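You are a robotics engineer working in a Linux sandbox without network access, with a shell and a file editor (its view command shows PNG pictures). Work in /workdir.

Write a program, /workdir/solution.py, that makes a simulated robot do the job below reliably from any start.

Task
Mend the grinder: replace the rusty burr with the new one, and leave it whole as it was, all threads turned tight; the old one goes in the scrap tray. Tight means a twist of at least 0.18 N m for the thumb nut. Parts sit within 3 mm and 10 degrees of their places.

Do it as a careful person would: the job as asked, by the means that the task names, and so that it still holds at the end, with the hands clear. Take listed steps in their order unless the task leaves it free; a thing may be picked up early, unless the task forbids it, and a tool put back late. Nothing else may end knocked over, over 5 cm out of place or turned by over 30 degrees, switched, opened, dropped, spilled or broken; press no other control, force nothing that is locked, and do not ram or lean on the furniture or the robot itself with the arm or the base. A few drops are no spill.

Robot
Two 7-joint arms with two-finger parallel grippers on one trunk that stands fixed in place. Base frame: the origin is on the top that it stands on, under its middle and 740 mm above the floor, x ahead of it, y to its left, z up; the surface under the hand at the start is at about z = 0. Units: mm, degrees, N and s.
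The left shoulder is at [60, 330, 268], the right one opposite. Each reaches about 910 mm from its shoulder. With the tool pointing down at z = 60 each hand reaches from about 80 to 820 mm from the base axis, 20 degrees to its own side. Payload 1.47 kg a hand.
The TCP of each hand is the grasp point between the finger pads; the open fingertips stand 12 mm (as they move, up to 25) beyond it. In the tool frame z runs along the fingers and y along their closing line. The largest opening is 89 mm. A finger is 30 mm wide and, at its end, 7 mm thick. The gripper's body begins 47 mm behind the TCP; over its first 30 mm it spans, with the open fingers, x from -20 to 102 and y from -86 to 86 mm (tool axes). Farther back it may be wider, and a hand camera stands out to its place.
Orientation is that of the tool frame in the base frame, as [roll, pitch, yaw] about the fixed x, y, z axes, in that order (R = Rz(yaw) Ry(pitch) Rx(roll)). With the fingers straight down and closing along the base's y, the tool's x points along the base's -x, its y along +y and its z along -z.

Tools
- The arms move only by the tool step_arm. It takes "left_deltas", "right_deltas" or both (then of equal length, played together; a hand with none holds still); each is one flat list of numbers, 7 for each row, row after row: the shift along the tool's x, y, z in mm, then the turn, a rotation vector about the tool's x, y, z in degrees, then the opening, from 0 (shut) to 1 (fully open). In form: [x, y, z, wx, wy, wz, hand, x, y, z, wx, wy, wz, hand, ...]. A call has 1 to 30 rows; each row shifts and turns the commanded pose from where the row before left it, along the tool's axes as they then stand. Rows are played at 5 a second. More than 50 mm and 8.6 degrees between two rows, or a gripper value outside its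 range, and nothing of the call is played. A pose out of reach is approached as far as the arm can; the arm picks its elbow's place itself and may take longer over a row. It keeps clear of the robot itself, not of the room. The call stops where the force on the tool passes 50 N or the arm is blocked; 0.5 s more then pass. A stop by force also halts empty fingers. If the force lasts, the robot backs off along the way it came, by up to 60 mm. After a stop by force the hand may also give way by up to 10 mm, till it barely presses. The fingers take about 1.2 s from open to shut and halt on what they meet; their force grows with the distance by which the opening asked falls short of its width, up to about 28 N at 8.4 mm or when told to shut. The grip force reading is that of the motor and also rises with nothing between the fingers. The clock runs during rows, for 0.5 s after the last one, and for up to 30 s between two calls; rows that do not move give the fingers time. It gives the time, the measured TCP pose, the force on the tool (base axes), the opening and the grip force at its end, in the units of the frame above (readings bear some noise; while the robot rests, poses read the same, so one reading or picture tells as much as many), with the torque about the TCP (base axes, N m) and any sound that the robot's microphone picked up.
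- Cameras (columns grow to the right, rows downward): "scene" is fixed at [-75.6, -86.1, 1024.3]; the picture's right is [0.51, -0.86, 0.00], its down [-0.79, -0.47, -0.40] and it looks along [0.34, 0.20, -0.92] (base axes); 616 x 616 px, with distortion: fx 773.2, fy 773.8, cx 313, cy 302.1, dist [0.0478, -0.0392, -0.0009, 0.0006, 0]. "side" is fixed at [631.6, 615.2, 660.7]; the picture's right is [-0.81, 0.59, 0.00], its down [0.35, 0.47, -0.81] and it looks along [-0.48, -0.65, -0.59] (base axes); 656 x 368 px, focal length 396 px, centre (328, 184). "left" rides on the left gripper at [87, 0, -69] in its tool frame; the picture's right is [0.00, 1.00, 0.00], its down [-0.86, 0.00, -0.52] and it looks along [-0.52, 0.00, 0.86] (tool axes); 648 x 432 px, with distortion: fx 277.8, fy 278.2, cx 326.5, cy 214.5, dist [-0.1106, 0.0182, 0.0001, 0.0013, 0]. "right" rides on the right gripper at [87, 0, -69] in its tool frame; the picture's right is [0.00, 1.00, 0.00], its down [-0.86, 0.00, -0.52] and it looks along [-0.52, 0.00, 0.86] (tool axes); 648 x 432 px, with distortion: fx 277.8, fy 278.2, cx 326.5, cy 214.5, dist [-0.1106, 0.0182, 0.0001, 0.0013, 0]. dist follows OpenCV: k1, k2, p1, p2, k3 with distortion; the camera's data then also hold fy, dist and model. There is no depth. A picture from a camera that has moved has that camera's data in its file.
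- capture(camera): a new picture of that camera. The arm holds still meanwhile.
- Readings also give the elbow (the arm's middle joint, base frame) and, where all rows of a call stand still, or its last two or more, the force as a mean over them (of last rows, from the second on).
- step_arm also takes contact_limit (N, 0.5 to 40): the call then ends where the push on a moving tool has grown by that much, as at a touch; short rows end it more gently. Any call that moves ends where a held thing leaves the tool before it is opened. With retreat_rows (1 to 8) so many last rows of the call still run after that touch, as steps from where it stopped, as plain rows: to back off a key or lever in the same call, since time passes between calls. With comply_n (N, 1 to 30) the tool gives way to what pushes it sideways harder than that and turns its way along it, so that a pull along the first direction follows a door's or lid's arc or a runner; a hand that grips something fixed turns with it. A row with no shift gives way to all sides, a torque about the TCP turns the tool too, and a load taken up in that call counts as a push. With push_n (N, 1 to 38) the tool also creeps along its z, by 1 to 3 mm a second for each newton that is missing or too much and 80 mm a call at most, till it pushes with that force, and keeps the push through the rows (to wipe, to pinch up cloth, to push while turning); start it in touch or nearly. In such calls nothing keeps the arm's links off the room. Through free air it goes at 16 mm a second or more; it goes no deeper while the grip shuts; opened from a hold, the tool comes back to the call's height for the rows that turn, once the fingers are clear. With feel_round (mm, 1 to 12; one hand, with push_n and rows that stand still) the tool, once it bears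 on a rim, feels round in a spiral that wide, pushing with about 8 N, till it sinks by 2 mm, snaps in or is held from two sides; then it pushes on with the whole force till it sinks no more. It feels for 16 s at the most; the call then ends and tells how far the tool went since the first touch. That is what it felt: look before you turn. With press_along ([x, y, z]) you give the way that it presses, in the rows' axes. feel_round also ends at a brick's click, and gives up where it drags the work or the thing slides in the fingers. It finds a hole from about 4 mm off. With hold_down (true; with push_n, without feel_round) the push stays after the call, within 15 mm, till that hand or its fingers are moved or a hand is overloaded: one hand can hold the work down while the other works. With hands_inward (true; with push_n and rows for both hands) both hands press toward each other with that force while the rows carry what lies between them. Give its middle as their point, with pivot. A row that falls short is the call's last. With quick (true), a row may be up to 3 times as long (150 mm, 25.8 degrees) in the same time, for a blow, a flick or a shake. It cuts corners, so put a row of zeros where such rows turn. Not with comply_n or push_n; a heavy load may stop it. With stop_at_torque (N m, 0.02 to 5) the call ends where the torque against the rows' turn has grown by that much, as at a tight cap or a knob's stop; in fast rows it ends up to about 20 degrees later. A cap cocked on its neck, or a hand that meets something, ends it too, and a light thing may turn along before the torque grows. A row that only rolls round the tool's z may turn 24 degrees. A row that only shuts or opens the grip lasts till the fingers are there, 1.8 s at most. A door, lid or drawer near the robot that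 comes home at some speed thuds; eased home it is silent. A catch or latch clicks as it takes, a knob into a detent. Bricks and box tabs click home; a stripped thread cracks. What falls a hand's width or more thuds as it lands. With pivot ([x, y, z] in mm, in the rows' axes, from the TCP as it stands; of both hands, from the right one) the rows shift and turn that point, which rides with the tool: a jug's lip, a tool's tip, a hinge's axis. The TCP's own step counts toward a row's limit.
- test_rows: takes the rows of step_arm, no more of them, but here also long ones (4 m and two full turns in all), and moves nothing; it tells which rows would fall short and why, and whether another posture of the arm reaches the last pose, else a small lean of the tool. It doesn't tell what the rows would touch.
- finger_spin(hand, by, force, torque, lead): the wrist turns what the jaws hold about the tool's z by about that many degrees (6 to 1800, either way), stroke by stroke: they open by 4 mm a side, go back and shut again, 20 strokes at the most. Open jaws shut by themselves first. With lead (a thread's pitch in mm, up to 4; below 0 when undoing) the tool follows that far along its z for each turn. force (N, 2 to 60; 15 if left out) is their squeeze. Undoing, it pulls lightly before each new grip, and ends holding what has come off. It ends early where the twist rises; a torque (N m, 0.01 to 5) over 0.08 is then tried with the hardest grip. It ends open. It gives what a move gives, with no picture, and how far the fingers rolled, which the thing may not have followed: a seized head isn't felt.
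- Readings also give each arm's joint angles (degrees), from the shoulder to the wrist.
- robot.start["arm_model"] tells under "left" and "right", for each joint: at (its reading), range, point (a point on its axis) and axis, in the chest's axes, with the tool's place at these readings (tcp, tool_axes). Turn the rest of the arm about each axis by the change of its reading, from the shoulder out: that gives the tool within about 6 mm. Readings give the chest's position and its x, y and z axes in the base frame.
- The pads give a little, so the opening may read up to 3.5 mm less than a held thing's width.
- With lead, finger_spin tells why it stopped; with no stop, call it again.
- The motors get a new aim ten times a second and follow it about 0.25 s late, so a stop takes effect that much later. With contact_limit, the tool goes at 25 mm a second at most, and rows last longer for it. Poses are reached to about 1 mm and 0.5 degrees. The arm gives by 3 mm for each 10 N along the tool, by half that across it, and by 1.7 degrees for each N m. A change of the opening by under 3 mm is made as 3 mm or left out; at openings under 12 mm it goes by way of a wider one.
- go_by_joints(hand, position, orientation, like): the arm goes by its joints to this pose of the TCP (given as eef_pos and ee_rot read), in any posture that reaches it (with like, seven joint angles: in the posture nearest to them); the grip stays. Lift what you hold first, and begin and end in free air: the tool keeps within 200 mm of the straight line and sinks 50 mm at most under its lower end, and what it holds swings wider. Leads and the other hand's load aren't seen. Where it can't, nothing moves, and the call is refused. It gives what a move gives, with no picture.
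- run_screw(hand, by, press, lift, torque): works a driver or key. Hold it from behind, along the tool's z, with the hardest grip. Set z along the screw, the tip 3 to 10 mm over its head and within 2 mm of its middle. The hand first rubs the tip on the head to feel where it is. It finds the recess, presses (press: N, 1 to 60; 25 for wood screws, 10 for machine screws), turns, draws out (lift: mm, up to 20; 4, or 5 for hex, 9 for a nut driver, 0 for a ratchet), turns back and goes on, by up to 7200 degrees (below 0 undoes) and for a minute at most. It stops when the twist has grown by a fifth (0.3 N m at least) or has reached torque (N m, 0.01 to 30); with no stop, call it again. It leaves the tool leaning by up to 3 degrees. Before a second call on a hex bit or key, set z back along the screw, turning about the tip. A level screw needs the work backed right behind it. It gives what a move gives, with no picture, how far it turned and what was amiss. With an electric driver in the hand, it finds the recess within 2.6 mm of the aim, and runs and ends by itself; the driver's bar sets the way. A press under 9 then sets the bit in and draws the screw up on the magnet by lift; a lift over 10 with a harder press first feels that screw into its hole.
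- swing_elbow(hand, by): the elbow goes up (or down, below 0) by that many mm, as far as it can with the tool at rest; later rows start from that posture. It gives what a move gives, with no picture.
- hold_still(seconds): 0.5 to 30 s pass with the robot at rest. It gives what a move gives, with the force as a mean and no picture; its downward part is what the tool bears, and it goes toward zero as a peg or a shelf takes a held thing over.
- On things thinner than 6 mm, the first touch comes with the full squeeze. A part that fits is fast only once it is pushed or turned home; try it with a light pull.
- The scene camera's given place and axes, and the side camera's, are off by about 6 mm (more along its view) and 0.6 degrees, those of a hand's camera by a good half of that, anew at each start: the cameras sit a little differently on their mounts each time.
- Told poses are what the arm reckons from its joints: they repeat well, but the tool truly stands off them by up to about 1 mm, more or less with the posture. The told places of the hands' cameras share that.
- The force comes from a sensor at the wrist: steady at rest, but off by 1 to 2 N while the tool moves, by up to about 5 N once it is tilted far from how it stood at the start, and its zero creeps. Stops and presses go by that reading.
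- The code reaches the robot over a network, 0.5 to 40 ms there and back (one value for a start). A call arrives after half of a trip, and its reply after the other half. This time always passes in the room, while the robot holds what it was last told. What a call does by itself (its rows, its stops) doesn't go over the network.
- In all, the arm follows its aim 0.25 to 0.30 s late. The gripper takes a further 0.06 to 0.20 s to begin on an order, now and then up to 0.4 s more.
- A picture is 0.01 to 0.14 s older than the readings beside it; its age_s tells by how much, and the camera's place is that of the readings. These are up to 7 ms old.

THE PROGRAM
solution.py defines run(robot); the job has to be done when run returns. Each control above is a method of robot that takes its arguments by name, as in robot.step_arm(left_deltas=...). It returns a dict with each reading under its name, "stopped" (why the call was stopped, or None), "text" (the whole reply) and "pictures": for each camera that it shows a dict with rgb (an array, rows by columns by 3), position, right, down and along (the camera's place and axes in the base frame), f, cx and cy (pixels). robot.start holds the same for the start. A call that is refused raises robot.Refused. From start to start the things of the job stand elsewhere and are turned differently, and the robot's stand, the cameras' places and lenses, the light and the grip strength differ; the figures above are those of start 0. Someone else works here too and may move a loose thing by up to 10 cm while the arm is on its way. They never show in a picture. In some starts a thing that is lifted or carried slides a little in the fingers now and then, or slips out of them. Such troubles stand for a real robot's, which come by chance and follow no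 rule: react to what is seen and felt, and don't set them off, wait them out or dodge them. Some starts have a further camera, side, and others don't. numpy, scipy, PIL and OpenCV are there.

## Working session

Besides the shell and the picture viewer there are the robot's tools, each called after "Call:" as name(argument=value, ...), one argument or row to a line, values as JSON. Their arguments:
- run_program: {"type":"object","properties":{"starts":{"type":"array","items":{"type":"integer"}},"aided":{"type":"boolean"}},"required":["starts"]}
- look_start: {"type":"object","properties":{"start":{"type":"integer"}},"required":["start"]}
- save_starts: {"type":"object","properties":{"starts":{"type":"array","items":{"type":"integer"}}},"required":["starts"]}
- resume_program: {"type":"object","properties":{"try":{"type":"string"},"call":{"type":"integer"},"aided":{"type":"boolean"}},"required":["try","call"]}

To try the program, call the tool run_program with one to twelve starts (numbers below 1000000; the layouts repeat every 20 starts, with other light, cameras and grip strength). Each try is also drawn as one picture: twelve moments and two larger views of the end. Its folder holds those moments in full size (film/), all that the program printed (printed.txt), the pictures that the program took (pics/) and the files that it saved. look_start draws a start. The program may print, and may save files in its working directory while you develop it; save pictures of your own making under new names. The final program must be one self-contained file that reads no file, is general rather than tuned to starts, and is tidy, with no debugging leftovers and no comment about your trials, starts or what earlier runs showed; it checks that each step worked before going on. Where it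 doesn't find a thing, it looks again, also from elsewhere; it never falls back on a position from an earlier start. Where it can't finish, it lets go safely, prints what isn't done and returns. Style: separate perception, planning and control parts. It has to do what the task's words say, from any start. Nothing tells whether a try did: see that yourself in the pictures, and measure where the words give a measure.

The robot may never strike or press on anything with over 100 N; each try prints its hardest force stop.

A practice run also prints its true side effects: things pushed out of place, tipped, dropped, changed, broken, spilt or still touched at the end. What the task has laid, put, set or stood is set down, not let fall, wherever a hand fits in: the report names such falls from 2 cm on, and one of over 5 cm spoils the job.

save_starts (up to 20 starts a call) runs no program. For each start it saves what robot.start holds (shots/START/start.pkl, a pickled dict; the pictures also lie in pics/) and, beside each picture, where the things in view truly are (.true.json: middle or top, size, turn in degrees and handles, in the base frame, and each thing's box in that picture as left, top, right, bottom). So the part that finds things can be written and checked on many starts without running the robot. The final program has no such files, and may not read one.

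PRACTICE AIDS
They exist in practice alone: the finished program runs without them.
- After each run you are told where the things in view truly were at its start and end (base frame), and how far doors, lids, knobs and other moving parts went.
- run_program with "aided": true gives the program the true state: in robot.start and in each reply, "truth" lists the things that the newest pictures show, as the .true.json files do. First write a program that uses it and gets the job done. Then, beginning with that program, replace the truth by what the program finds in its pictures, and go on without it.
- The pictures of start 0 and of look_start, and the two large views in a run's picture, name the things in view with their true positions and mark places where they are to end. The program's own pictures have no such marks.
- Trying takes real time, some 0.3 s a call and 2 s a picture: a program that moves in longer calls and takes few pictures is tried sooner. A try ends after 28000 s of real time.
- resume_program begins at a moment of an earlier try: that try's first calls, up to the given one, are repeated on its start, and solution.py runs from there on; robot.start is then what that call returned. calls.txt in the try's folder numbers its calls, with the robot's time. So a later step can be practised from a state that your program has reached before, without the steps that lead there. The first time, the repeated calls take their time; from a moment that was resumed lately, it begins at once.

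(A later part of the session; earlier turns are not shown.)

```bash
cd /workdir; cat src/p1.py src/p2.py
```

```text
# ---------------------------------------------------------------------------- perception

def sample(image, pixels):
    return cv2.remap(image, np.float32(pixels), None, cv2.INTER_LINEAR)


def swell(image, radius):
    size = 2 * max(1, round(radius)) + 1
    return cv2.dilate(image, cv2.getStructuringElement(cv2.MORPH_ELLIPSE, (size, size)))


def commonest(hues, guess, widths):
    """Moves a guessed colour to the middle of those that are like it."""
    for width in widths:
        near = hues[(abs(hues - guess) < width * np.array([0.1, 0.14, 0.5])).all(1)]
        guess = np.median(near, 0) if len(near) > 200 else guess
    return guess


class Mount:
    """How a camera truly sits, relative to the place that is told for it, and in what colour it shows the table."""

    def __init__(self, slack):
        self.pose, self.slack, self.table = np.eye(4), slack, None


class Picture:
    def __init__(self, shot, mount, tool=None, opening=0):
        self.rgb, self.mount = shot['rgb'], mount
        self.told = frame(shot['position'], np.column_stack([shot['right'], shot['down'], shot['along']]))
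        self.focal = np.float32([shot['f'], shot.get('fy', shot['f'])])
        self.centre, self.lens = np.float32([shot['cx'], shot['cy']]), shot.get('dist', [0] * 5)
        self.tone = cv2.GaussianBlur(np.log(np.float32(self.rgb) + 15), (0, 0), 0.7)
        self.fingers = np.zeros(self.rgb.shape[:2], np.uint8)
        for lo, hi in finger_boxes(opening) if tool is not None else ():
            corners = self.project(apply(tool, np.array(list(product(*zip(lo, hi))))))
            cv2.fillConvexPoly(self.fingers, cv2.convexHull(np.int32(corners)), 1)
        self.fingers = swell(self.fingers, 8)

    @property
    def eye(self):
        return (self.told @ self.mount.pose)[:3, 3]

    def scale(self, point):
        """Pixels to a mm at that point."""
        return self.focal[0] / norm(point - self.eye)

    def project(self, points, mount=None):
        to_camera = inv(self.told @ (self.mount.pose if mount is None else mount))
        seen = apply(to_camera.astype(points.dtype), points)
        depth = np.maximum(seen[..., 2], 1)
        x, y = seen[..., 0] / depth, seen[..., 1] / depth
        k1, k2, p1, p2, k3 = map(float, self.lens)
        r = np.minimum(x * x + y * y, 9)
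        stretch = 1 + r * (k1 + r * (k2 + r * k3)) + 2 * (p1 * y + p2 * x)
        return np.stack([x * stretch + p2 * r, y * stretch + p1 * r], -1) * self.focal + self.centre

    def read(self, layers, pixels, layer=0):
        """The layers' values at the pixels; outside the picture they read as on its border."""
        rows, columns = self.fingers.shape
        u, v = np.clip(pixels[..., 0] + 0.5, 0, columns - 1), np.clip(pixels[..., 1] + 0.5, 0, rows - 1)
        return layers.ravel()[(np.int32(layer) * rows + np.int32(v)) * columns + np.int32(u)]

    def covered(self, things, depth):
        """The pixels taken up by these things (pairs of part and pose), as far as they are nearer than depth."""
        mask = np.zeros_like(self.fingers)
        for part, pose in things:
            points = apply(pose, part.shape.skin)
            dots = np.int32(self.project(points[norm(points - self.eye, axis=1) < depth]) + 0.5)
            dots = dots[((dots >= 0) & (dots < mask.shape[::-1])).all(1)]
            own = np.zeros_like(mask)
            own[dots[:, 1], dots[:, 0]] = 1
            mask |= swell(own, 1 + 1.5 * self.scale(apply(pose, part.shape.middle)))
        return mask

    def hidden(self, things=(), depth=np.inf):
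        mask = self.covered(things, depth) | self.fingers
        mask[:3] = mask[-3:] = mask[:, :3] = mask[:, -3:] = 1
        return mask > 0

    @cached_property
    def likeness(self):
        """For each known colour, how much each pixel looks like it, in percent."""
        red, green, blue = cv2.split(np.log(np.float32(cv2.GaussianBlur(self.rgb, (0, 0), 0.8)) + 8))
        hues = np.dstack([red - green, green - blue, green])
        if self.mount.table is None:
            pixels = self.project(grid(np.arange(70, 380, 6), np.arange(-400, 400, 6), [0]).reshape(-1, 3))
            columns, rows = np.int32(pixels[~self.read(self.hidden(), pixels)]).T
            wood = hues[rows, columns] if len(rows) > 200 else hues.reshape(-1, 3)
            self.mount.table = commonest(wood, np.median(wood, 0), (1.6, 1.0, 0.7))
        hues -= commonest(hues[::3, ::3].reshape(-1, 3), self.mount.table, (0.7, 0.7))
        distances = ((((hues - mean) / spread) ** 2).sum(2) / 7 for mean, spread in COLOURS)
        likeness = np.stack([np.uint8(100.5 / (1 + d * d * d)) for d in distances])
        likeness[BRASS] = np.maximum(likeness[BRASS], likeness[GLINT])
        return likeness

    @cached_property
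    def contours(self):
        """For eight directions across an edge, how clearly each pixel lies on such an edge, in percent."""
        down, right = np.gradient(self.tone, axis=(0, 1))
        slopes = [norm(float(x) * right + float(y) * down, axis=2) for x, y, _ in map(heading, np.arange(8) * 22.5)]
        excesses = (np.maximum(slopes[k] - 1.5 * slopes[k - 4], 0) ** 2 for k in range(8))
        return np.stack([np.uint8(100.5 * e / (e + 0.04 ** 2)) for e in excesses])

    def across(self, points, tangents):
        """The pixels of edge points, and the directions across the edges there."""
        pixels = self.project(points)
        along = unit(self.project(points + tangents / 4) - pixels)
        return pixels, np.c_[-along[:, 1], along[:, 0]]


class Evidence:
    """Rates poses of a shape by the edges and colours of one picture, with a tolerance in pixels."""

    UNSEEN = np.uint8(25)

    def __init__(self, picture, hidden, tolerance):
        self.picture = picture
        self.contours = np.stack([np.where(hidden, self.UNSEEN, swell(c * ~hidden, tolerance)) for c in picture.contours])
        self.likeness = np.where(hidden, self.UNSEEN, picture.likeness)

    def rate(self, outline, face, pose, shifts=np.zeros((1, 3))):
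        """A figure from 0 to 1 for each shift of the pose."""
        (points, tangents, weights), (skin, colours), picture = outline, face, self.picture
        _, across = picture.across(apply(pose, points), tangents @ pose[:3, :3].T)
        direction = np.round(np.degrees(np.arctan2(across[:, 1], across[:, 0])) / 22.5) % 8
        pixels = picture.project(np.float32(apply(pose, np.vstack([points, skin]))) + np.float32(shifts[:, None]))
        edges = picture.read(self.contours, pixels[:, :len(points)], direction) @ weights / weights.sum() / 100
        alike = picture.read(self.likeness, pixels[:, len(points):], colours)
        kinds, counts = np.unique(colours, return_counts=True)
        shares = np.sqrt(counts) / np.sqrt(counts).sum()
        return edges * np.prod([(0.05 + alike[:, colours == c].mean(1) / 100) ** s for c, s in zip(kinds, shares)], 0) / 1.05

    def judge(self, shape, pose):
        eye = apply(inv(pose), self.picture.eye)
        return float(self.rate(shape.outline(eye), shape.face(eye), pose)[0])


def match_edges(picture, hidden, shape, pose, reach):
    """For the shape's outline: points, the nearest edge pixels within reach, directions across, weights."""
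    points, tangents, weights = shape.outline(apply(inv(pose), picture.eye))
    pixels, across = picture.across(apply(pose, points), tangents @ pose[:3, :3].T)
    steps = np.arange(-2.5 * reach - 1.5, 2.5 * reach + 1.6, 0.5)
    profile = sample(picture.tone, pixels[:, None] + steps[:, None] * across[:, None])
    slope = norm(profile[:, 2:] - profile[:, :-2], axis=2)
    before, here, after, steps = slope[:, :-2], slope[:, 1:-1], slope[:, 2:], steps[2:-2]
    merit = ((here >= after) & (here > before)) * np.sqrt(here) * np.exp(-steps ** 2 / (2 * reach ** 2))
    best = np.arange(len(points)), merit.argmax(1)
    bend = np.minimum(before[best] - 2 * here[best] + after[best], -1e-6)
    found = pixels + (steps[best[1]] + np.clip((before[best] - after[best]) / (4 * bend), -1, 1))[:, None] * across
    clarity = (merit[best] > 0) * here[best] ** 2 / (here[best] ** 2 + 0.1 ** 2)
    return points, found, across, weights * clarity * ~picture.read(hidden, found) * ~picture.read(hidden, pixels)


def fit(shape, pose, views, slack, start=4.0, mount=None):
    """Moves the pose till the shape's outline lies on the edges of the views (pairs of picture and hidden pixels).

    slack is how far it may be off along and about the base axes, start how far (mm) edges are sought at first.
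    With a mount, that is corrected too.
    """
    prior = np.r_[slack, mount.slack if mount else []] ** -2.0
    moved = np.zeros(len(prior))
    for share in (1, 0.75, 0.5, 0.35, 0.25, 0.15, 0.1):
        middle = frame(apply(pose, shape.middle))
        reaches = [max(1.0, share * start * picture.scale(middle[:3, 3])) for picture, _ in views]
        matches = [match_edges(*view, shape, pose, reach) for view, reach in zip(views, reaches)]

        def misses(step):
            trial = middle @ nudge(step[:6]) @ inv(middle) @ pose
            seat = mount.pose @ nudge(step[6:]) if mount else None
            return np.concatenate([((picture.project(apply(trial, points), seat) - found) * across).sum(1) / reach
                                   for (picture, _), (points, found, across, _), reach in zip(views, matches, reaches)])

        step = np.zeros(len(prior))
        miss = misses(step)
        slopes = np.array([(misses(0.01 * e) - miss) / 0.01 for e in np.eye(len(prior))]).T
        for _ in range(4):
            weights = np.concatenate([m[3] for m in matches]) / (1 + 4 * (miss + slopes @ step) ** 2) / 2
            step = -np.linalg.solve(slopes.T @ (weights[:, None] * slopes) + np.diag(prior),
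                                    slopes.T @ (weights * miss) + prior * moved)
        moved += step
        pose = middle @ nudge(step[:6]) @ inv(middle) @ pose
        if mount:
            mount.pose = mount.pose @ nudge(step[6:])
    return pose


def resting_poses(part, rests=((0, 0),)):
    """Poses of the part on the table with its middle over the origin: each roll and pitch at all yaws."""
    shape, poses = part.shape, []
    for roll, pitch in rests:
        axes = turn(LEFT, pitch) @ turn(AHEAD, roll)
        rest = frame(-axes @ shape.middle, axes)
        rest[2, 3] -= apply(rest, shape.skin)[:, 2].min() - 0.5
        period = part.period if pitch % 180 == 0 == roll else 360
        step = min(20, max(7.5 if len(rests) < 8 else 12, 900 / shape.size))
        poses += [frame(axes=turn(UP, yaw)) @ rest for yaw in np.arange(0, period or 1, step)]
    return poses


def search(part, picture, hidden, places, poses, ground=None):
    """The likeliest poses of the part with its middle over one of the places, as (rating, pose), best first.

    ground, if given, tells the heights under points, and the part is made to rest on it.
    """
    shape, found = part.shape, []
    height = apply(poses[0], shape.middle)
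    scale = picture.scale(places.mean(0) + height) if len(places) else 1
    rarest = min(set(shape.colours), key=lambda c: (picture.likeness[c] > 50).sum() if (shape.colours == c).mean() > 0.1 else 1e9)
    near = swell(np.uint8((picture.likeness[rarest] > 50) & ~hidden), 0.3 * shape.size * scale)
    places = places[picture.read(near, picture.project(places + height)) > 0]
    evidence = Evidence(picture, hidden, (1.5 + shape.size / 100) * scale)
    tiles = np.round((places - places[:1]) / (0.3 * picture.eye[2]))
    for tile in np.unique(tiles, axis=0):
        spots = places[(tiles == tile).all(1)]
        centre = spots.mean(0)
        for pose in (shifted(p, centre) for p in poses):
            direction = np.round(4 * unit(apply(inv(pose), picture.eye) - shape.middle))
            shifts = spots - centre
            if ground:
                points = apply(pose, shape.skin[:150])
                shifts[:, 2] = (ground(points + shifts[:, None]) - points[:, 2]).max(1)
            ratings = evidence.rate(*shape.template(tuple(direction)), pose, shifts)
            found.append((ratings.max(), shifted(pose, shifts[ratings.argmax()])))
    distinct = []
    for _, pose in sorted(found, key=lambda f: -f[0]):
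        if len(distinct) < 6 and not any(same_pose(part, pose, other, 12, 25) for other in distinct):
            distinct.append(pose)
    fitted = [fit(shape, pose, [(picture, hidden)], FREE_SLACK if ground else rest_slack(part, pose)) for pose in distinct]
    evidence = Evidence(picture, hidden, 1)
    return sorted(((evidence.judge(shape, pose), pose) for pose in fitted), key=lambda f: -f[0])


def same_pose(part, a, b, distance, angle):
    apart = norm(apply(a, part.shape.middle) - apply(b, part.shape.middle))
    axes = (0, 2) if part.period == 360 else (2,)
    return apart < distance and all(a[:3, k] @ b[:3, k] > math.cos(math.radians(angle)) for k in axes)


FREE_SLACK = 6, 6, 6, 10, 10, 15


def rest_slack(part, pose):
    if tilt_of(pose) < 1:
        return 8, 8, 0.05, 0.01, 0.01, 15 if part.period else 0.01
    return 8, 8, 1, 4, 4, 15


def settled(part, pose, floor):
    """Where a part that is let go in this pose comes to rest on a floor of that height."""
    if tilt_of(pose) < 35:
        pose = frame(pose[:3, 3], turn(swing(pose[:3, 2], UP), 1.0) @ pose[:3, :3])
    return shifted(pose, UP * (floor + 0.5 - apply(pose, part.shape.skin)[:, 2].min()))


def square_up(pose, picture, height):
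    """Centres and turns an upright burr's pose on the dark square bore in its top."""
    spots = disc(7.25, 0.25) + height * UP
    for _ in range(4):
        light = np.exp(sample(picture.tone, picture.project(apply(pose, spots))[None])[0].mean(1))
        low, high = np.percentile(light, (15, 80))
        dark = np.clip(2 * (high - light) / (high - low + 1e-6) - 0.5, 0, 1) + 1e-9
        plane = spots[:, 0] + 1j * spots[:, 1]
        centre = dark @ plane / dark.sum()
        yaw = np.angle(-dark @ (plane - centre) ** 4, deg=True) / 4
        pose = pose @ frame((centre.real, centre.imag, 0), turn(UP, yaw))
    return pose


def find_leaflet(views):
    """The pose of the leaning leaflet that has paper within its rim and bare table round its foot; or None."""
    half, length, _ = LEAFLET.shape.boxes[0][2]
    spots = grid(np.linspace(14 - half, half - 14, 8), [14, 0.2 * length, 0.4 * length, 0.75 * length], [0]).reshape(-1, 3)
    below = spots[spots[:, 1] == 14] * (1, -1, 1)
    beside = grid([-half - 14, half + 14], np.linspace(14, length / 2, 6), [0]).reshape(-1, 3)
    points, signs = np.vstack([spots, below, beside]), np.r_[np.ones(len(spots)), -np.ones(len(below) + len(beside))]
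    papers = [cv2.blur(np.float32(picture.likeness[PAPER]) - picture.likeness[TABLE], (5, 5)) * ~hidden for picture, hidden in views]
    places, best = grid(np.arange(200, 700, 14), np.arange(-500, 500, 14), [0]).reshape(-1, 3), (0, None)
    for yaw in range(-150, -29, 4):
        pose = frame(axes=turn(UP, yaw) @ turn(AHEAD, LEAFLET.rests[0][0]))
        placed = np.float32(apply(pose, points) + places[:, None])
        ratings = sum(picture.read(paper, picture.project(placed)) @ signs for (picture, _), paper in zip(views, papers))
        best = max(best, (ratings.max() / len(points), shifted(pose, places[ratings.argmax()])), key=lambda s: s[0])
    return fit(LEAFLET.shape, best[1], views, (10, 10, 0.05, 0.5, 0.5, 3), 10) if best[0] > 120 else None


class World:
    """Where the things are believed to be, and where else something stands on the table."""

    CORNER, CELL, LAYER = np.array([-100, -700, 0]), 10, 20

    def __init__(self, posts):
        """posts: where the robot's own columns stand."""
        self.poses, self.posts = {}, np.array(posts)[:, :2]
        self.cells = self.CORNER + grid(np.arange(90), np.arange(145), np.arange(16)) * (self.CELL, self.CELL, self.LAYER)
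        self.solid = np.ones(self.cells.shape[:3], bool)

    def things(self, but=None):
        return [(part, pose) for part, pose in self.poses.items() if part is not but]

    def seat(self, part):
        return shifted(self.poses[BODY], part.seat * UP)

    def on_spindle(self, pose):
        return gap(pose, self.poses[BODY]) < 8 and tilt_of(pose) < 15 and pose[2, 3] < SPINDLE_TIP + 5

    def over_grinder(self, part, pose):
        middle = apply(inv(self.poses[BODY]) @ pose, part.shape.middle)
        return middle[2] > 70 and norm(middle[:2]) < 100

    def in_tray(self, part, pose):
        if TRAY not in self.poses:
            return False
        points = apply(inv(self.poses[TRAY]) @ pose, part.shape.skin)
        return (abs(points[:, :2]) < np.add(TRAY_INSIDE, 3)).all() and points[:, 2].min() < TRAY_FLOOR + 6

    def grinder(self):
        """The grinder as one thing, with whatever covers its hopper."""
        return grinder_with(tuple(p for p in COVER if p in self.poses and self.on_spindle(self.poses[p])))

    def place_grinder(self, pose):
        motion = pose @ inv(self.poses[BODY])
        riding = [part for part, at in self.poses.items() if self.on_spindle(at)]
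        self.poses.update({part: motion @ self.poses[part] for part in riding})

    def carve(self, picture):
        """Marks as free the space through which the picture sees bare table from steeply above."""
        bare = cv2.medianBlur(np.uint8(picture.likeness[TABLE] > 50), 7) & ~picture.hidden()
        patches, _ = ndimage.label(bare)
        bare = (patches > 0) & (np.bincount(patches.ravel()) > 12000)[patches]
        rays = picture.eye - self.cells
        steep = norm(rays[..., :2], axis=-1) < rays[..., 2]
        self.solid &= ~(steep & picture.read(bare, picture.project(self.cells)))
        for part, pose in self.things():
            under = np.zeros(self.solid.shape[:2], np.uint8)
            under[self.index(apply(pose, part.shape.skin), self.CELL, under.shape)] = 1
            self.solid[swell(under, 2) > 0] = False

    @classmethod
    def index(cls, points, cell, size):
        return tuple(np.clip(np.int32((points[..., k] - cls.CORNER[k]) / cell + 0.5), 0, size[k] - 1) for k in (0, 1))

    def clutter(self):
        """The heights of unknown things; specks do not count."""
        return ndimage.grey_opening(np.float32(self.LAYER * np.cumprod(self.solid, axis=2).sum(2)), 3)

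    def heights(self, cell, but=None, clutter=True):
        heights = cv2.resize(self.clutter() * clutter, None, fx=self.CELL / cell, fy=self.CELL / cell, interpolation=cv2.INTER_NEAREST)
        for part, pose in self.things(but):
            points = apply(pose, part.shape.skin)
            np.maximum.at(heights, self.index(points, cell, heights.shape), np.float32(points[:, 2]))
        return heights

    def places(self, centre, radius, step, breadth=50):
        """Places on the table, or in the tray, round the centre, but not in clutter of more than that breadth."""
        places = np.multiply(centre, (1, 1, 0)) + disc(radius, step)
        deep = ndimage.minimum_filter(self.clutter(), int(breadth / self.CELL) | 1, mode='nearest') > 0
        beside_posts = norm(places[:, None, :2] - self.posts, axis=2).min(1) > 68
        return places[beside_posts & (places[:, 0] > 0) & ~deep[self.index(places, self.CELL, deep.shape)]]

    def hidden(self, part, picture, pose=None):
        """The pixels in which other things would hide the part, anywhere on the table or at this pose."""
        others = [(thing, at) for thing, at in self.things(part) if thing is not TRAY]
        if pose is None:
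            return picture.hidden(others)
        if self.over_grinder(part, pose):
            return picture.hidden()
        return picture.hidden(others, norm(apply(pose, part.shape.middle) - picture.eye))

    def sightings(self, part, picture, centre, radius, upright_only=False):
        """Rated poses of the part on the table round the centre, best first."""
        places = self.places(centre, radius, 2.5 + part.shape.size / 60, part.shape.size + 20)
        if TRAY in self.poses and part is not TRAY:
            places[:, 2] = TRAY_FLOOR * (abs(apply(inv(self.poses[TRAY]), places)[:, :2]) < TRAY_INSIDE).all(1)
        rests = ((0, 0),) + (() if upright_only else part.rests)
        return search(part, picture, self.hidden(part, picture), places, resting_poses(part, rests))

    def propped_sightings(self, part, picture, centre, radius):
        """Rated poses of the part at any tilt, on top of whatever is round the centre."""
        heights = self.heights(2.5, but=part, clutter=False)
        rests = list(product(range(0, 360, 30), (-40, -15, 15, 40)) if part is CRANK else product([0], range(0, 166, 15)))
        places = disc(radius, 2.5 + part.shape.size / 60) + centre - UP * part.shape.middle[2]
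        return search(part, picture, picture.hidden(), places, resting_poses(part, rests),
                      lambda points: heights[self.index(points, 2.5, heights.shape)])

    def sighting_on_spindle(self, part, picture):
        """The best rated pose of the part anywhere along the spindle."""
        hidden, best = picture.hidden(), (0, self.seat(part))
        evidence = Evidence(picture, hidden, 1)
        for rise, yaw in product(np.arange(0, SPINDLE_TIP + 2 - part.seat, 6), range(0, part.period or 1, 90)):
            pose = self.seat(part) @ frame(rise * UP, turn(UP, yaw))
            pose = fit(part.shape, pose, [(picture, hidden)], (1, 1, 2, 2, 2, 8 if part.period else 0.01))
            best = max(best, (evidence.judge(part.shape, pose) - rise / 2000, pose), key=lambda s: s[0])
        return best

    def reconcile(self, part, pictures, guesses):
        """The rating and pose that suit all the pictures best, starting from each of the guesses."""
        views = [(picture, self.hidden(part, picture, guesses[0])) for picture in pictures]
        evidence = [Evidence(*view, 1) for view in views]
        poses = [fit(part.shape, pose, views, slack) for pose in guesses
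                 for slack in (rest_slack(part, pose), FREE_SLACK)]
        ratings = [np.mean([e.judge(part.shape, pose) for e in evidence]) - 0.02 * (k % 2) for k, pose in enumerate(poses)]
        return max(zip(ratings, poses), key=lambda s: s[0])

    def confirm(self, part, picture):
        """The part's exact pose if the picture shows it close to where it is believed to be, else None."""
        believed = self.poses[part]
        hidden = self.hidden(part, picture, believed)
        pose = fit(part.shape, believed, [(picture, hidden)], rest_slack(part, believed), start=8)
        if part.period == 90 and tilt_of(pose) < 10:
            pose = square_up(pose, picture, 2 * part.shape.middle[2])
        return pose if Evidence(picture, hidden, 1).judge(part.shape, pose) > 0.36 else None

    def in_view(self, part, picture, pose):
        pixels = picture.project(apply(pose, part.shape.skin[:200]))
        return picture.read(self.hidden(part, picture, pose), pixels).mean() < 0.5

    def agreed(self, part, pictures):
        """The rating and pose of the upright part on which the pictures of the table agree best."""
        found = [s for picture in pictures for s in self.sightings(part, picture, self.poses[BODY][:3, 3], 520, True)[:3]]
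        best = 0, None
        for _, pose in sorted(found, key=lambda s: -s[0])[:8]:
            views = [(p, self.hidden(part, p, pose)) for p in pictures if self.in_view(part, p, pose)]
            if len(views) > 1:
                pose = fit(part.shape, pose, views, rest_slack(part, pose))
                best = max(best, (np.mean([Evidence(*view, 2).judge(part.shape, pose) for view in views]), pose), key=lambda s: s[0])
        return best

    def follow_moves(self, picture, but):
        """Notes the new places of loose things that the picture shows to have been moved. Tells whether there are any."""
        moved = False
        for part, pose in self.things(but):
            loose = part not in (BODY, LEAFLET) and not self.over_grinder(part, pose)
            if loose and self.in_view(part, picture, pose) and self.confirm(part, picture) is None:
                for rating, seen in self.sightings(part, picture, pose[:3, 3], 130, tilt_of(pose) < 10)[:1]:
                    if rating > (0.27 if part is TRAY else 0.55) and gap(seen, pose) > 12:
                        self.poses[part], moved = seen, True
        return moved

    def block(self, point):
        """Notes that something stands on the table there."""
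        self.solid[norm((self.cells - point)[..., 0, :2], axis=-1) < 40, :4] = True
```

```bash
cd /workdir; cat dev/tail.py dev/drop.py dev/build.sh dev/show.sh dev/v.py dev/last.py dev/ed.py; ls dev; df -h . | tail -1
```

```text
# ======== dev only
import pickle, time, traceback
_log=open('log.txt','w'); _n=[0]; _T={}; _J=[None]
_NAMES={'thumb nut':NUT,'grinder crank':CRANK,'hopper lid':LID,'rusty burr':OLD_BURR,'new burr':NEW_BURR}
def L(*a): print('%6.1f'%_t[0],*a,file=_log,flush=True)
_t=[0.]
def P(p): return '[%.1f %.1f %.1f y%.0f t%.0f]'%(*p[:3,3],bearing(p[:,0]),tilt_of(p))
def Q(p): return '[%.1f %.1f %.1f y%.0f l%.0f]'%(*p[:3,3],yaw_of(p),lean_of(p))
def _s(v):
    if isinstance(v,np.ndarray): return P(v) if v.shape==(4,4) else str(v.round(1))
    if isinstance(v,Part): return v.name
    if isinstance(v,(float,np.floating)): return '%.2f'%v
    if isinstance(v,Plan): return 'Plan(%s hold%s n%d)'%(v.goal,Q(v.grasp.hold),len(v.route))
    if isinstance(v,(list,tuple)): return '('+' '.join(_s(x) for x in v[:3])+')'
    if isinstance(v,Picture): return 'pic%d'%getattr(v,'n',-1)
    return str(v)[:60]
def _trace(cls,name):
    f=getattr(cls,name)
    def g(self,*a,**k):
        t0=time.process_time()
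        try: r=f(self,*a,**k)
        except Exception as e: L(name,*map(_s,a),'RAISED',repr(e)); raise
        L(name,*map(_s,a),'->',_s(r),'cpu%.1f'%(time.process_time()-t0)); return r
    setattr(cls,name,g)
for _c,_ns in ((World,'sightings sighting_on_spindle reconcile agreed place_grinder follow_moves block'),(Planner,'plan'),(Job,'find examine pick carry lower set_down insert stroke unscrew start_thread tighten on_thread calibrate spot swap_arms free_hand check_tray')):
    for _m in _ns.split():
        if hasattr(_c,_m): _trace(_c,_m)
_judge=Evidence.judge; _lastj=[0]
def _j2(self,*a): _lastj[0]=_judge(self,*a); return _lastj[0]
Evidence.judge=_j2
_conf=World.confirm
def _c2(self,part,pic):
    b=self.poses[part]; r=_conf(self,part,pic); t=[_T.get(n) for n,p in _NAMES.items() if p is part]
    e='' if r is None or not t or not t[0] else 'true-seen %s yaw %s tilt %s'%((np.array(t[0]['centre'])-apply(r,part.shape.middle)).round(1),t[0]['yaw'],t[0]['tilt'])
    L('confirm',part.name,_s(pic),_s(b),'->',_s(r),'%.2f'%_lastj[0],e); return r
World.confirm=_c2
_follow=Arm.follow
def _f2(self,path,**k):
    try: return _follow(self,path,**k)
    finally: L('   f%d'%len(path),k or '',Q(self.pose),'err',(self.pose-path[-1])[:3,3].round(1) if path else '','F',self.force,'Tz',self.torque[2],'w',self.width,(_J[0].robot.last.get('stopped') or '')[:70],_J[0].robot.inhand(self))
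Arm.follow=_f2
_pinit=Picture.__init__
def _p2(self,shot,mount,tool=None,opening=0):
    _pinit(self,shot,mount,tool,opening); _n[0]+=1; self.n=_n[0]
    if _J[0]: pickle.dump(dict(shot=shot,mount=mount.pose,tool=tool,opening=opening,truth=dict(_T),poses={p.name:v for p,v in _J[0].world.poses.items()},solid=np.packbits(_J[0].world.solid)),open('p%03d.pkl'%_n[0],'wb'))
    L('picture',_n[0])
Picture.__init__=_p2
class _Robot:
    def __init__(s,r): s.r=r; s.start=r.start; s.Refused=r.Refused; s.last={}; s.tests=0; s.up(r.start)
    def up(s,rep):
        _t[0]=rep.get('t',_t[0])
        for t in rep.get('truth') or []: _T[t['name']]={**_T.get(t['name'],{}),**t}
        if 'heard' in rep.get('text',''): L('HEARD',re.findall('heard.*',rep['text']))
    def inhand(s,arm):
        j=_J[0]
        if not j.held or not _T: return ''
        part,g=j.held; t=[_T.get(n) for n,p in _NAMES.items() if p is part][0]
        return t and 'true-believed %s tilt %s yaw %s'%((np.array(t['centre'])-apply(arm.pose@inv(g.hold),part.shape.middle)).round(1),t['tilt'],t['yaw'])+(' crank %s %s'%(_T['grinder crank']['centre'],_T['grinder crank']['yaw']) if part is NUT else '')
    def __getattr__(s,n):
        def call(**k):
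            rep=getattr(s.r,n)(**k); s.up(rep)
            if n=='test_rows':
                s.tests+=1; m=re.search(r'.{0,60}\(row \d+:.{0,110}',rep['text'])
                if m: L('      test:',m.group(0))
            else: s.last=rep
            if n=='go_by_joints': L(n,k['hand'],rep['stopped'])
            return rep
        return call
def run(robot):
    t0=time.time(); r=_Robot(robot); j=_J[0]=Job(r)
    try: MAIN(j)
    except Exception: L(traceback.format_exc()); print(traceback.format_exc()[-900:])
    print('t %.0f real %.0f cpu %.0f pics %d tests %d'%(_t[0],time.time()-t0,time.process_time(),_n[0],r.tests))
def MAIN(j): j.run()

# ======== dev only: let parts go at random points of their carries
_rng=[None]; _drops={}; _cut=[None]
_carry=Job.carry; _rows=Arm.rows
def _r2(self,path):
    r=_rows(self,path)
    if _cut[0] is not None:
        v=r[self.side+'_deltas']
        for k in range(_cut[0],len(path)): v[7*k+6]=(self.width+12)/FULL_OPENING
    return r
Arm.rows=_r2
def _carry2(self,goal):
    part,grasp=self.held
    if _rng[0] is None: _rng[0]=np.random.default_rng(int(abs(self.robot.start['pictures']['scene']['position'][0])*10)+SEED)
    if _drops.get(part,0)<MAXDROPS and _rng[0].random()<PDROP and not self.world.on_spindle(self.held_pose())&(goal=='seat'):
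        d=self.planner.delivery(part,grasp,goal,self.arm.aim)
        if d:
            _drops[part]=_drops.get(part,0)+1; path=d[0]; k=int(_rng[0].integers(0,len(path)))
            if k>24: self.arm.follow(path[:k-24]); path=path[k-24:]; k=24
            path=(path+[path[-1]]*4)[:k+4]; _cut[0]=k; self.arm.held_width=None
            try: self.arm.follow(path)
            finally: _cut[0]=None; self.arm.opening=round(self.arm.width)
            self.robot.hold_still(seconds=1.0)
            L('DROPPED',part.name,goal,k,'of',len(d[0])); raise Mishap('dropped on purpose')
    return _carry(self,goal)
Job.carry=_carry2
SEED,PDROP,MAXDROPS=0,0.45,2
cd /workdir; cat src/g1.py src/s1.py src/m1.py src/p1.py src/p2.py src/n1.py src/c1.py "$@" > solution.py; python -c "import solution" && wc -l solution.py
# show.sh RUNPREFIX [from-time] [to-time]: compact log
grep -v "test:\| 520 " /workdir/runs/$1*/log.txt | grep -v '   f' | grep -v 'on_thread\|picture\|follow_moves.*False\|tighten.*False\|go_by_joints.*None' | awk -v a=${2:-0} -v b=${3:-99999} '$1+0>=a && $1+0<=b' | sed 's/ cpu[0-9.]*//; s/-0\.0/0/g; s/\.0 / /g' | cut -c1-${W:-190}
# view dumped pictures with the believed poses: python dev/v.py RUNDIR n1 n2 ...
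import sys; sys.path.insert(0,'/workdir/dev')
from lib import *
NAMES={p.name:p for p in (NUT,CRANK,LID,OLD_BURR,NEW_BURR,TRAY,BODY,LEAFLET)}
def lp(d,n):
    r=pickle.load(open('%s/p%03d.pkl'%(d,n),'rb')); m=Mount((3,3,6,.3,.3,.3)); m.pose=r['mount']
    p=Picture(r['shot'],m,r['tool'],r['opening']); p.r=r; p.name='         p%03d.pkl'%n
    w=World([(60,330,0),(60,-330,0),(0,0,0)]); w.poses={NAMES[k]:v for k,v in r['poses'].items()}; w.solid=np.unpackbits(r['solid'])[:w.solid.size].reshape(w.solid.shape).astype(bool)
    return p,w
def draw(p,w):
    im=np.uint8(255*(p.rgb/255.)**.8).copy()
    for part,pose in w.things():
        P,T,W=part.shape.outline(apply(inv(pose),p.eye))
        for q in p.project(apply(pose,P)):
            if abs(q).max()<2000: cv2.circle(im,tuple(np.int32(q*16).tolist()),8,(0,255,0),-1,cv2.LINE_AA,4)
    cv2.putText(im,p.name[9:13],(3,14),0,.5,(255,255,0),1)
    return cv2.resize(im,(648,432)) if im.shape[:2]!=(432,648) else im
if __name__=='__main__':
    d=glob.glob('/workdir/runs/'+sys.argv[1]+'*')[0]
    sheet([draw(*lp(d,int(n))) for n in sys.argv[2:]],2,'/tmp/v.png')
def mapim(w,scale=1.0):
    h=w.heights(2.5); im=cv2.applyColorMap(np.uint8(np.clip(h/320,0,1)**.5*255),cv2.COLORMAP_TURBO)[...,::-1].copy(); im[h==0]=255
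    im=np.ascontiguousarray(im[::-1,::-1])
    for x in range(0,800,100): cv2.line(im,(0,im.shape[0]-int((x+100)/2.5)),(8,im.shape[0]-int((x+100)/2.5)),(0,0,0),1)
    for y in range(-600,700,100): cv2.line(im,(im.shape[1]-int((y+700)/2.5),0),(im.shape[1]-int((y+700)/2.5),16 if y==0 else 8),(0,0,0),1)
    return cv2.resize(im,(648,432),interpolation=cv2.INTER_NEAREST)
# last.py RUN:part ... : best close picture of the part near the end, with overlays
import sys; sys.path.insert(0,'/workdir/dev')
from v import *
ims=[]
for a in sys.argv[1:]:
    r,k=a.split(':'); d=glob.glob('/workdir/runs/'+r+'*')[0]; n=len(glob.glob(d+'/p0*.pkl'))+len(glob.glob(d+'/p1*.pkl'))
    T=lp(d,n)[0].r['truth'][N[k]]; c=np.array(T['centre'],float); best=[]
    for m in range(n,max(n-14,0),-1):
        p,w=lp(d,m); q=p.project(c)
        if 60<q[0]<590 and 50<q[1]<330 and p.rgb.shape[0]==432: best.append((abs(norm(p.eye-c)-190),m,p,w,q))
    print(a,T['centre'],T['yaw'],T['tilt'])
    for _,m,p,w,q in sorted(best,key=lambda b:b[0])[:2]:
        im=draw(p,w); x=int(np.clip(q[0]-160,0,328)); y=int(np.clip(q[1]-140,0,152)); im=im[y:y+280,x:x+320].copy(); cv2.putText(im,a[9:]+' %d'%m,(3,14),0,.5,(255,255,0),1); ims.append(im)
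sheet(ims,4,'/tmp/v.png')
def sub(f,a,b,n=1):
    p='/workdir/src/'+f+'.py'; s=open(p).read(); assert s.count(a)>=1,(f,a); open(p,'w').write(s.replace(a,b) if n==0 else s.replace(a,b,n))
def cut(f,a,b,new):
    p='/workdir/src/'+f+'.py'; s=open(p).read(); i=s.index(a); j=s.index(b,i+1) if b else len(s); open(p,'w').write(s[:i]+new+s[j:])
a1.py
a2.py
base.py
build.sh
crop.py
drop.py
e1.py
e10.py
e11.py
e12.py
e13.py
e14.py
e15.py
e2.py
e3.py
e4.py
e5.py
e6.py
e7.py
e8.py
e9.py
ed.py
eng0.py
h0.py
h1.py
last.py
lay.py
lib.py
pk2png.py
sheet.py
show.sh
t1.py
t10.py
t11.py
t12.py
t13.py
t14.py
t15.py
t2.py
t3.py
t4.py
t5.py
t6.py
t7.py
t8.py
t9.py
tail.py
v.py
/dev/vda        252G  4.9G   77G   7% /
```

```bash
cd /workdir; bash dev/build.sh
```

```text
1667 solution.py
```

Call:
run_program(
  starts=[200,201,202,203],
)

```text
start 200: the program ran to its end; ended at 477 s after 358 calls; force stops 0; side effects: none; picture: runs/034_start200/film.png
truly, at the start (base frame, mm): new burr middle [150.0, -14.0, 28.0], turned 39.0 degrees; hopper lid middle [270.0, 120.0, 132.0], turned -90.0 degrees; grinder crank middle [270.0, 79.0, 170.0], turned -90.0 degrees; thumb nut middle [270.0, 120.0, 174.0], turned -90.0 degrees; scrap tray top [251.0, -123.0, 4.0], turned 88.0 degrees; grinder leaflet middle [534.0, 61.0, 133.0], turned -101.0 degrees; scrap tray middle [251.0, -123.0, 14.0], turned 88.0 degrees; grounds drawer middle [255.0, 120.0, 24.0], slid to 0.0 (shut 0.0, open 60.0)
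truly, at the end (base frame, mm): new burr middle [270.0, 120.0, 94.0], turned 0.0 degrees; hopper lid middle [271.0, 120.0, 132.0], turned -90.0 degrees; grinder crank middle [270.0, 80.0, 170.0], turned -90.0 degrees; thumb nut middle [270.0, 120.0, 174.0], turned -166.0 degrees; rusty burr middle [252.0, -118.0, 32.0], turned -122.0 degrees; scrap tray top [251.0, -123.0, 4.0], turned 88.0 degrees; scrap tray middle [251.0, -123.0, 14.0], turned 88.0 degrees; grounds drawer middle [255.0, 120.0, 24.0], slid to 0.0 (shut 0.0, open 60.0); grinder leaflet middle [534.0, 61.0, 133.0], turned -101.0 degrees
truly, parts that move: grounds drawer slides from 0 (shut) to 60 (open) mm: 0 at the start, 0 to 0 on the way, 0 at the end
Done: the new burr is in, the thumb nut is tight and the rusty burr is in the scrap tray.

start 201: the program ran to its end; ended at 497 s after 372 calls; force stops 0; side effects: none; picture: runs/034_start201/film.png
truly, at the start (base frame, mm): new burr middle [200.0, -36.0, 28.0], turned 90.0 degrees; hopper lid middle [170.0, 120.0, 132.0], turned -90.0 degrees; grinder crank middle [170.0, 79.0, 170.0], turned -90.0 degrees; thumb nut middle [170.0, 120.0, 174.0], turned -90.0 degrees; scrap tray top [220.0, -190.0, 4.0], turned -90.0 degrees; grinder leaflet middle [488.0, 35.0, 133.0], turned -100.0 degrees; scrap tray middle [220.0, -190.0, 14.0], turned -90.0 degrees; grounds drawer middle [155.0, 120.0, 24.0], slid to 0.0 (shut 0.0, open 60.0)
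truly, at the end (base frame, mm): new burr middle [170.0, 120.0, 94.0], turned 90.0 degrees; hopper lid middle [170.0, 121.0, 132.0], turned -90.0 degrees; grinder crank middle [168.0, 80.0, 170.0], turned -93.0 degrees; thumb nut middle [170.0, 120.0, 174.0], turned -111.0 degrees; rusty burr middle [215.0, -187.0, 32.0], turned -120.0 degrees; scrap tray top [220.0, -190.0, 4.0], turned -90.0 degrees; scrap tray middle [220.0, -190.0, 14.0], turned -90.0 degrees; grinder leaflet middle [488.0, 35.0, 133.0], turned -100.0 degrees; grounds drawer middle [155.0, 120.0, 24.0], slid to 0.0 (shut 0.0, open 60.0); clay dish middle [560.0, 650.0, 19.0], turned -90.0 degrees
truly, parts that move: grounds drawer slides from 0 (shut) to 60 (open) mm: 0 at the start, 0 to 0 on the way, 0 at the end
crank: it is not where it was
Done: the new burr is in, the thumb nut is tight and the rusty burr is in the scrap tray.

start 202: the program ran to its end; ended at 743 s after 3531 calls; force stops 0; side effects: none; picture: runs/034_start202/film.png
truly, at the start (base frame, mm): new burr middle [87.0, 222.0, 28.0], turned 141.0 degrees; hopper lid middle [220.0, 270.0, 132.0], turned -90.0 degrees; grinder crank middle [220.0, 229.0, 170.0], turned -90.0 degrees; thumb nut middle [220.0, 270.0, 174.0], turned -90.0 degrees; scrap tray top [270.0, -40.0, 4.0], turned -90.0 degrees; grinder leaflet middle [576.0, 212.0, 133.0], turned -98.0 degrees; scrap tray middle [270.0, -40.0, 14.0], turned -90.0 degrees; grounds drawer middle [205.0, 270.0, 24.0], slid to 0.0 (shut 0.0, open 60.0)
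truly, at the end (base frame, mm): new burr middle [84.0, 214.0, 28.0], turned 131.0 degrees; hopper lid middle [420.0, -70.0, 18.0], turned -120.0 degrees; grinder crank middle [239.0, 109.0, 20.0], turned -180.0 degrees; thumb nut middle [341.0, 149.0, 10.0], turned -89.0 degrees; rusty burr middle [272.0, -38.0, 32.0], turned -118.0 degrees; scrap tray top [270.0, -40.0, 4.0], turned -90.0 degrees; grounds drawer middle [205.0, 270.0, 24.0], slid to 0.0 (shut 0.0, open 60.0)
truly, parts that move: grounds drawer slides from 0 (shut) to 60 (open) mm: 0 at the start, 0 to 0 on the way, 0 at the end
new burr: it slipped from the fingers
new burr: the arm was stopped (out of reach)
new burr: the arm was stopped (out of reach)
new burr: there is no way to its place
Stopped: the arm cannot make way for the other. Not done: fit the new burr; fit the lid; fit the crank; fit the thumb nut.

start 203: the program ran to its end; ended at 441 s after 342 calls; force stops 0; side effects: none; picture: runs/034_start203/film.png
truly, at the start (base frame, mm): new burr middle [345.0, -3.0, 28.0], turned 38.0 degrees; hopper lid middle [270.0, 120.0, 132.0], turned -90.0 degrees; grinder crank middle [270.0, 79.0, 170.0], turned -90.0 degrees; thumb nut middle [270.0, 120.0, 174.0], turned -90.0 degrees; scrap tray top [209.0, -38.0, 4.0], turned 20.0 degrees; grounds drawer middle [255.0, 120.0, 24.0], slid to 0.0 (shut 0.0, open 60.0); grinder leaflet middle [612.0, 162.0, 133.0], turned -87.0 degrees
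truly, at the end (base frame, mm): new burr middle [270.0, 119.0, 94.0], turned 90.0 degrees; hopper lid middle [271.0, 120.0, 132.0], turned -90.0 degrees; grinder crank middle [268.0, 80.0, 170.0], turned -93.0 degrees; thumb nut middle [270.0, 120.0, 174.0], turned -166.0 degrees; rusty burr middle [211.0, -32.0, 32.0], turned -99.0 degrees; scrap tray top [209.0, -38.0, 4.0], turned 20.0 degrees; scrap tray middle [209.0, -38.0, 14.0], turned 20.0 degrees; grounds drawer middle [255.0, 120.0, 24.0], slid to 0.0 (shut 0.0, open 60.0)
truly, parts that move: grounds drawer slides from 0 (shut) to 60 (open) mm: 0 at the start, 0 to 0 on the way, 0 at the end
Done: the new burr is in, the thumb nut is tight and the rusty burr is in the scrap tray.
```

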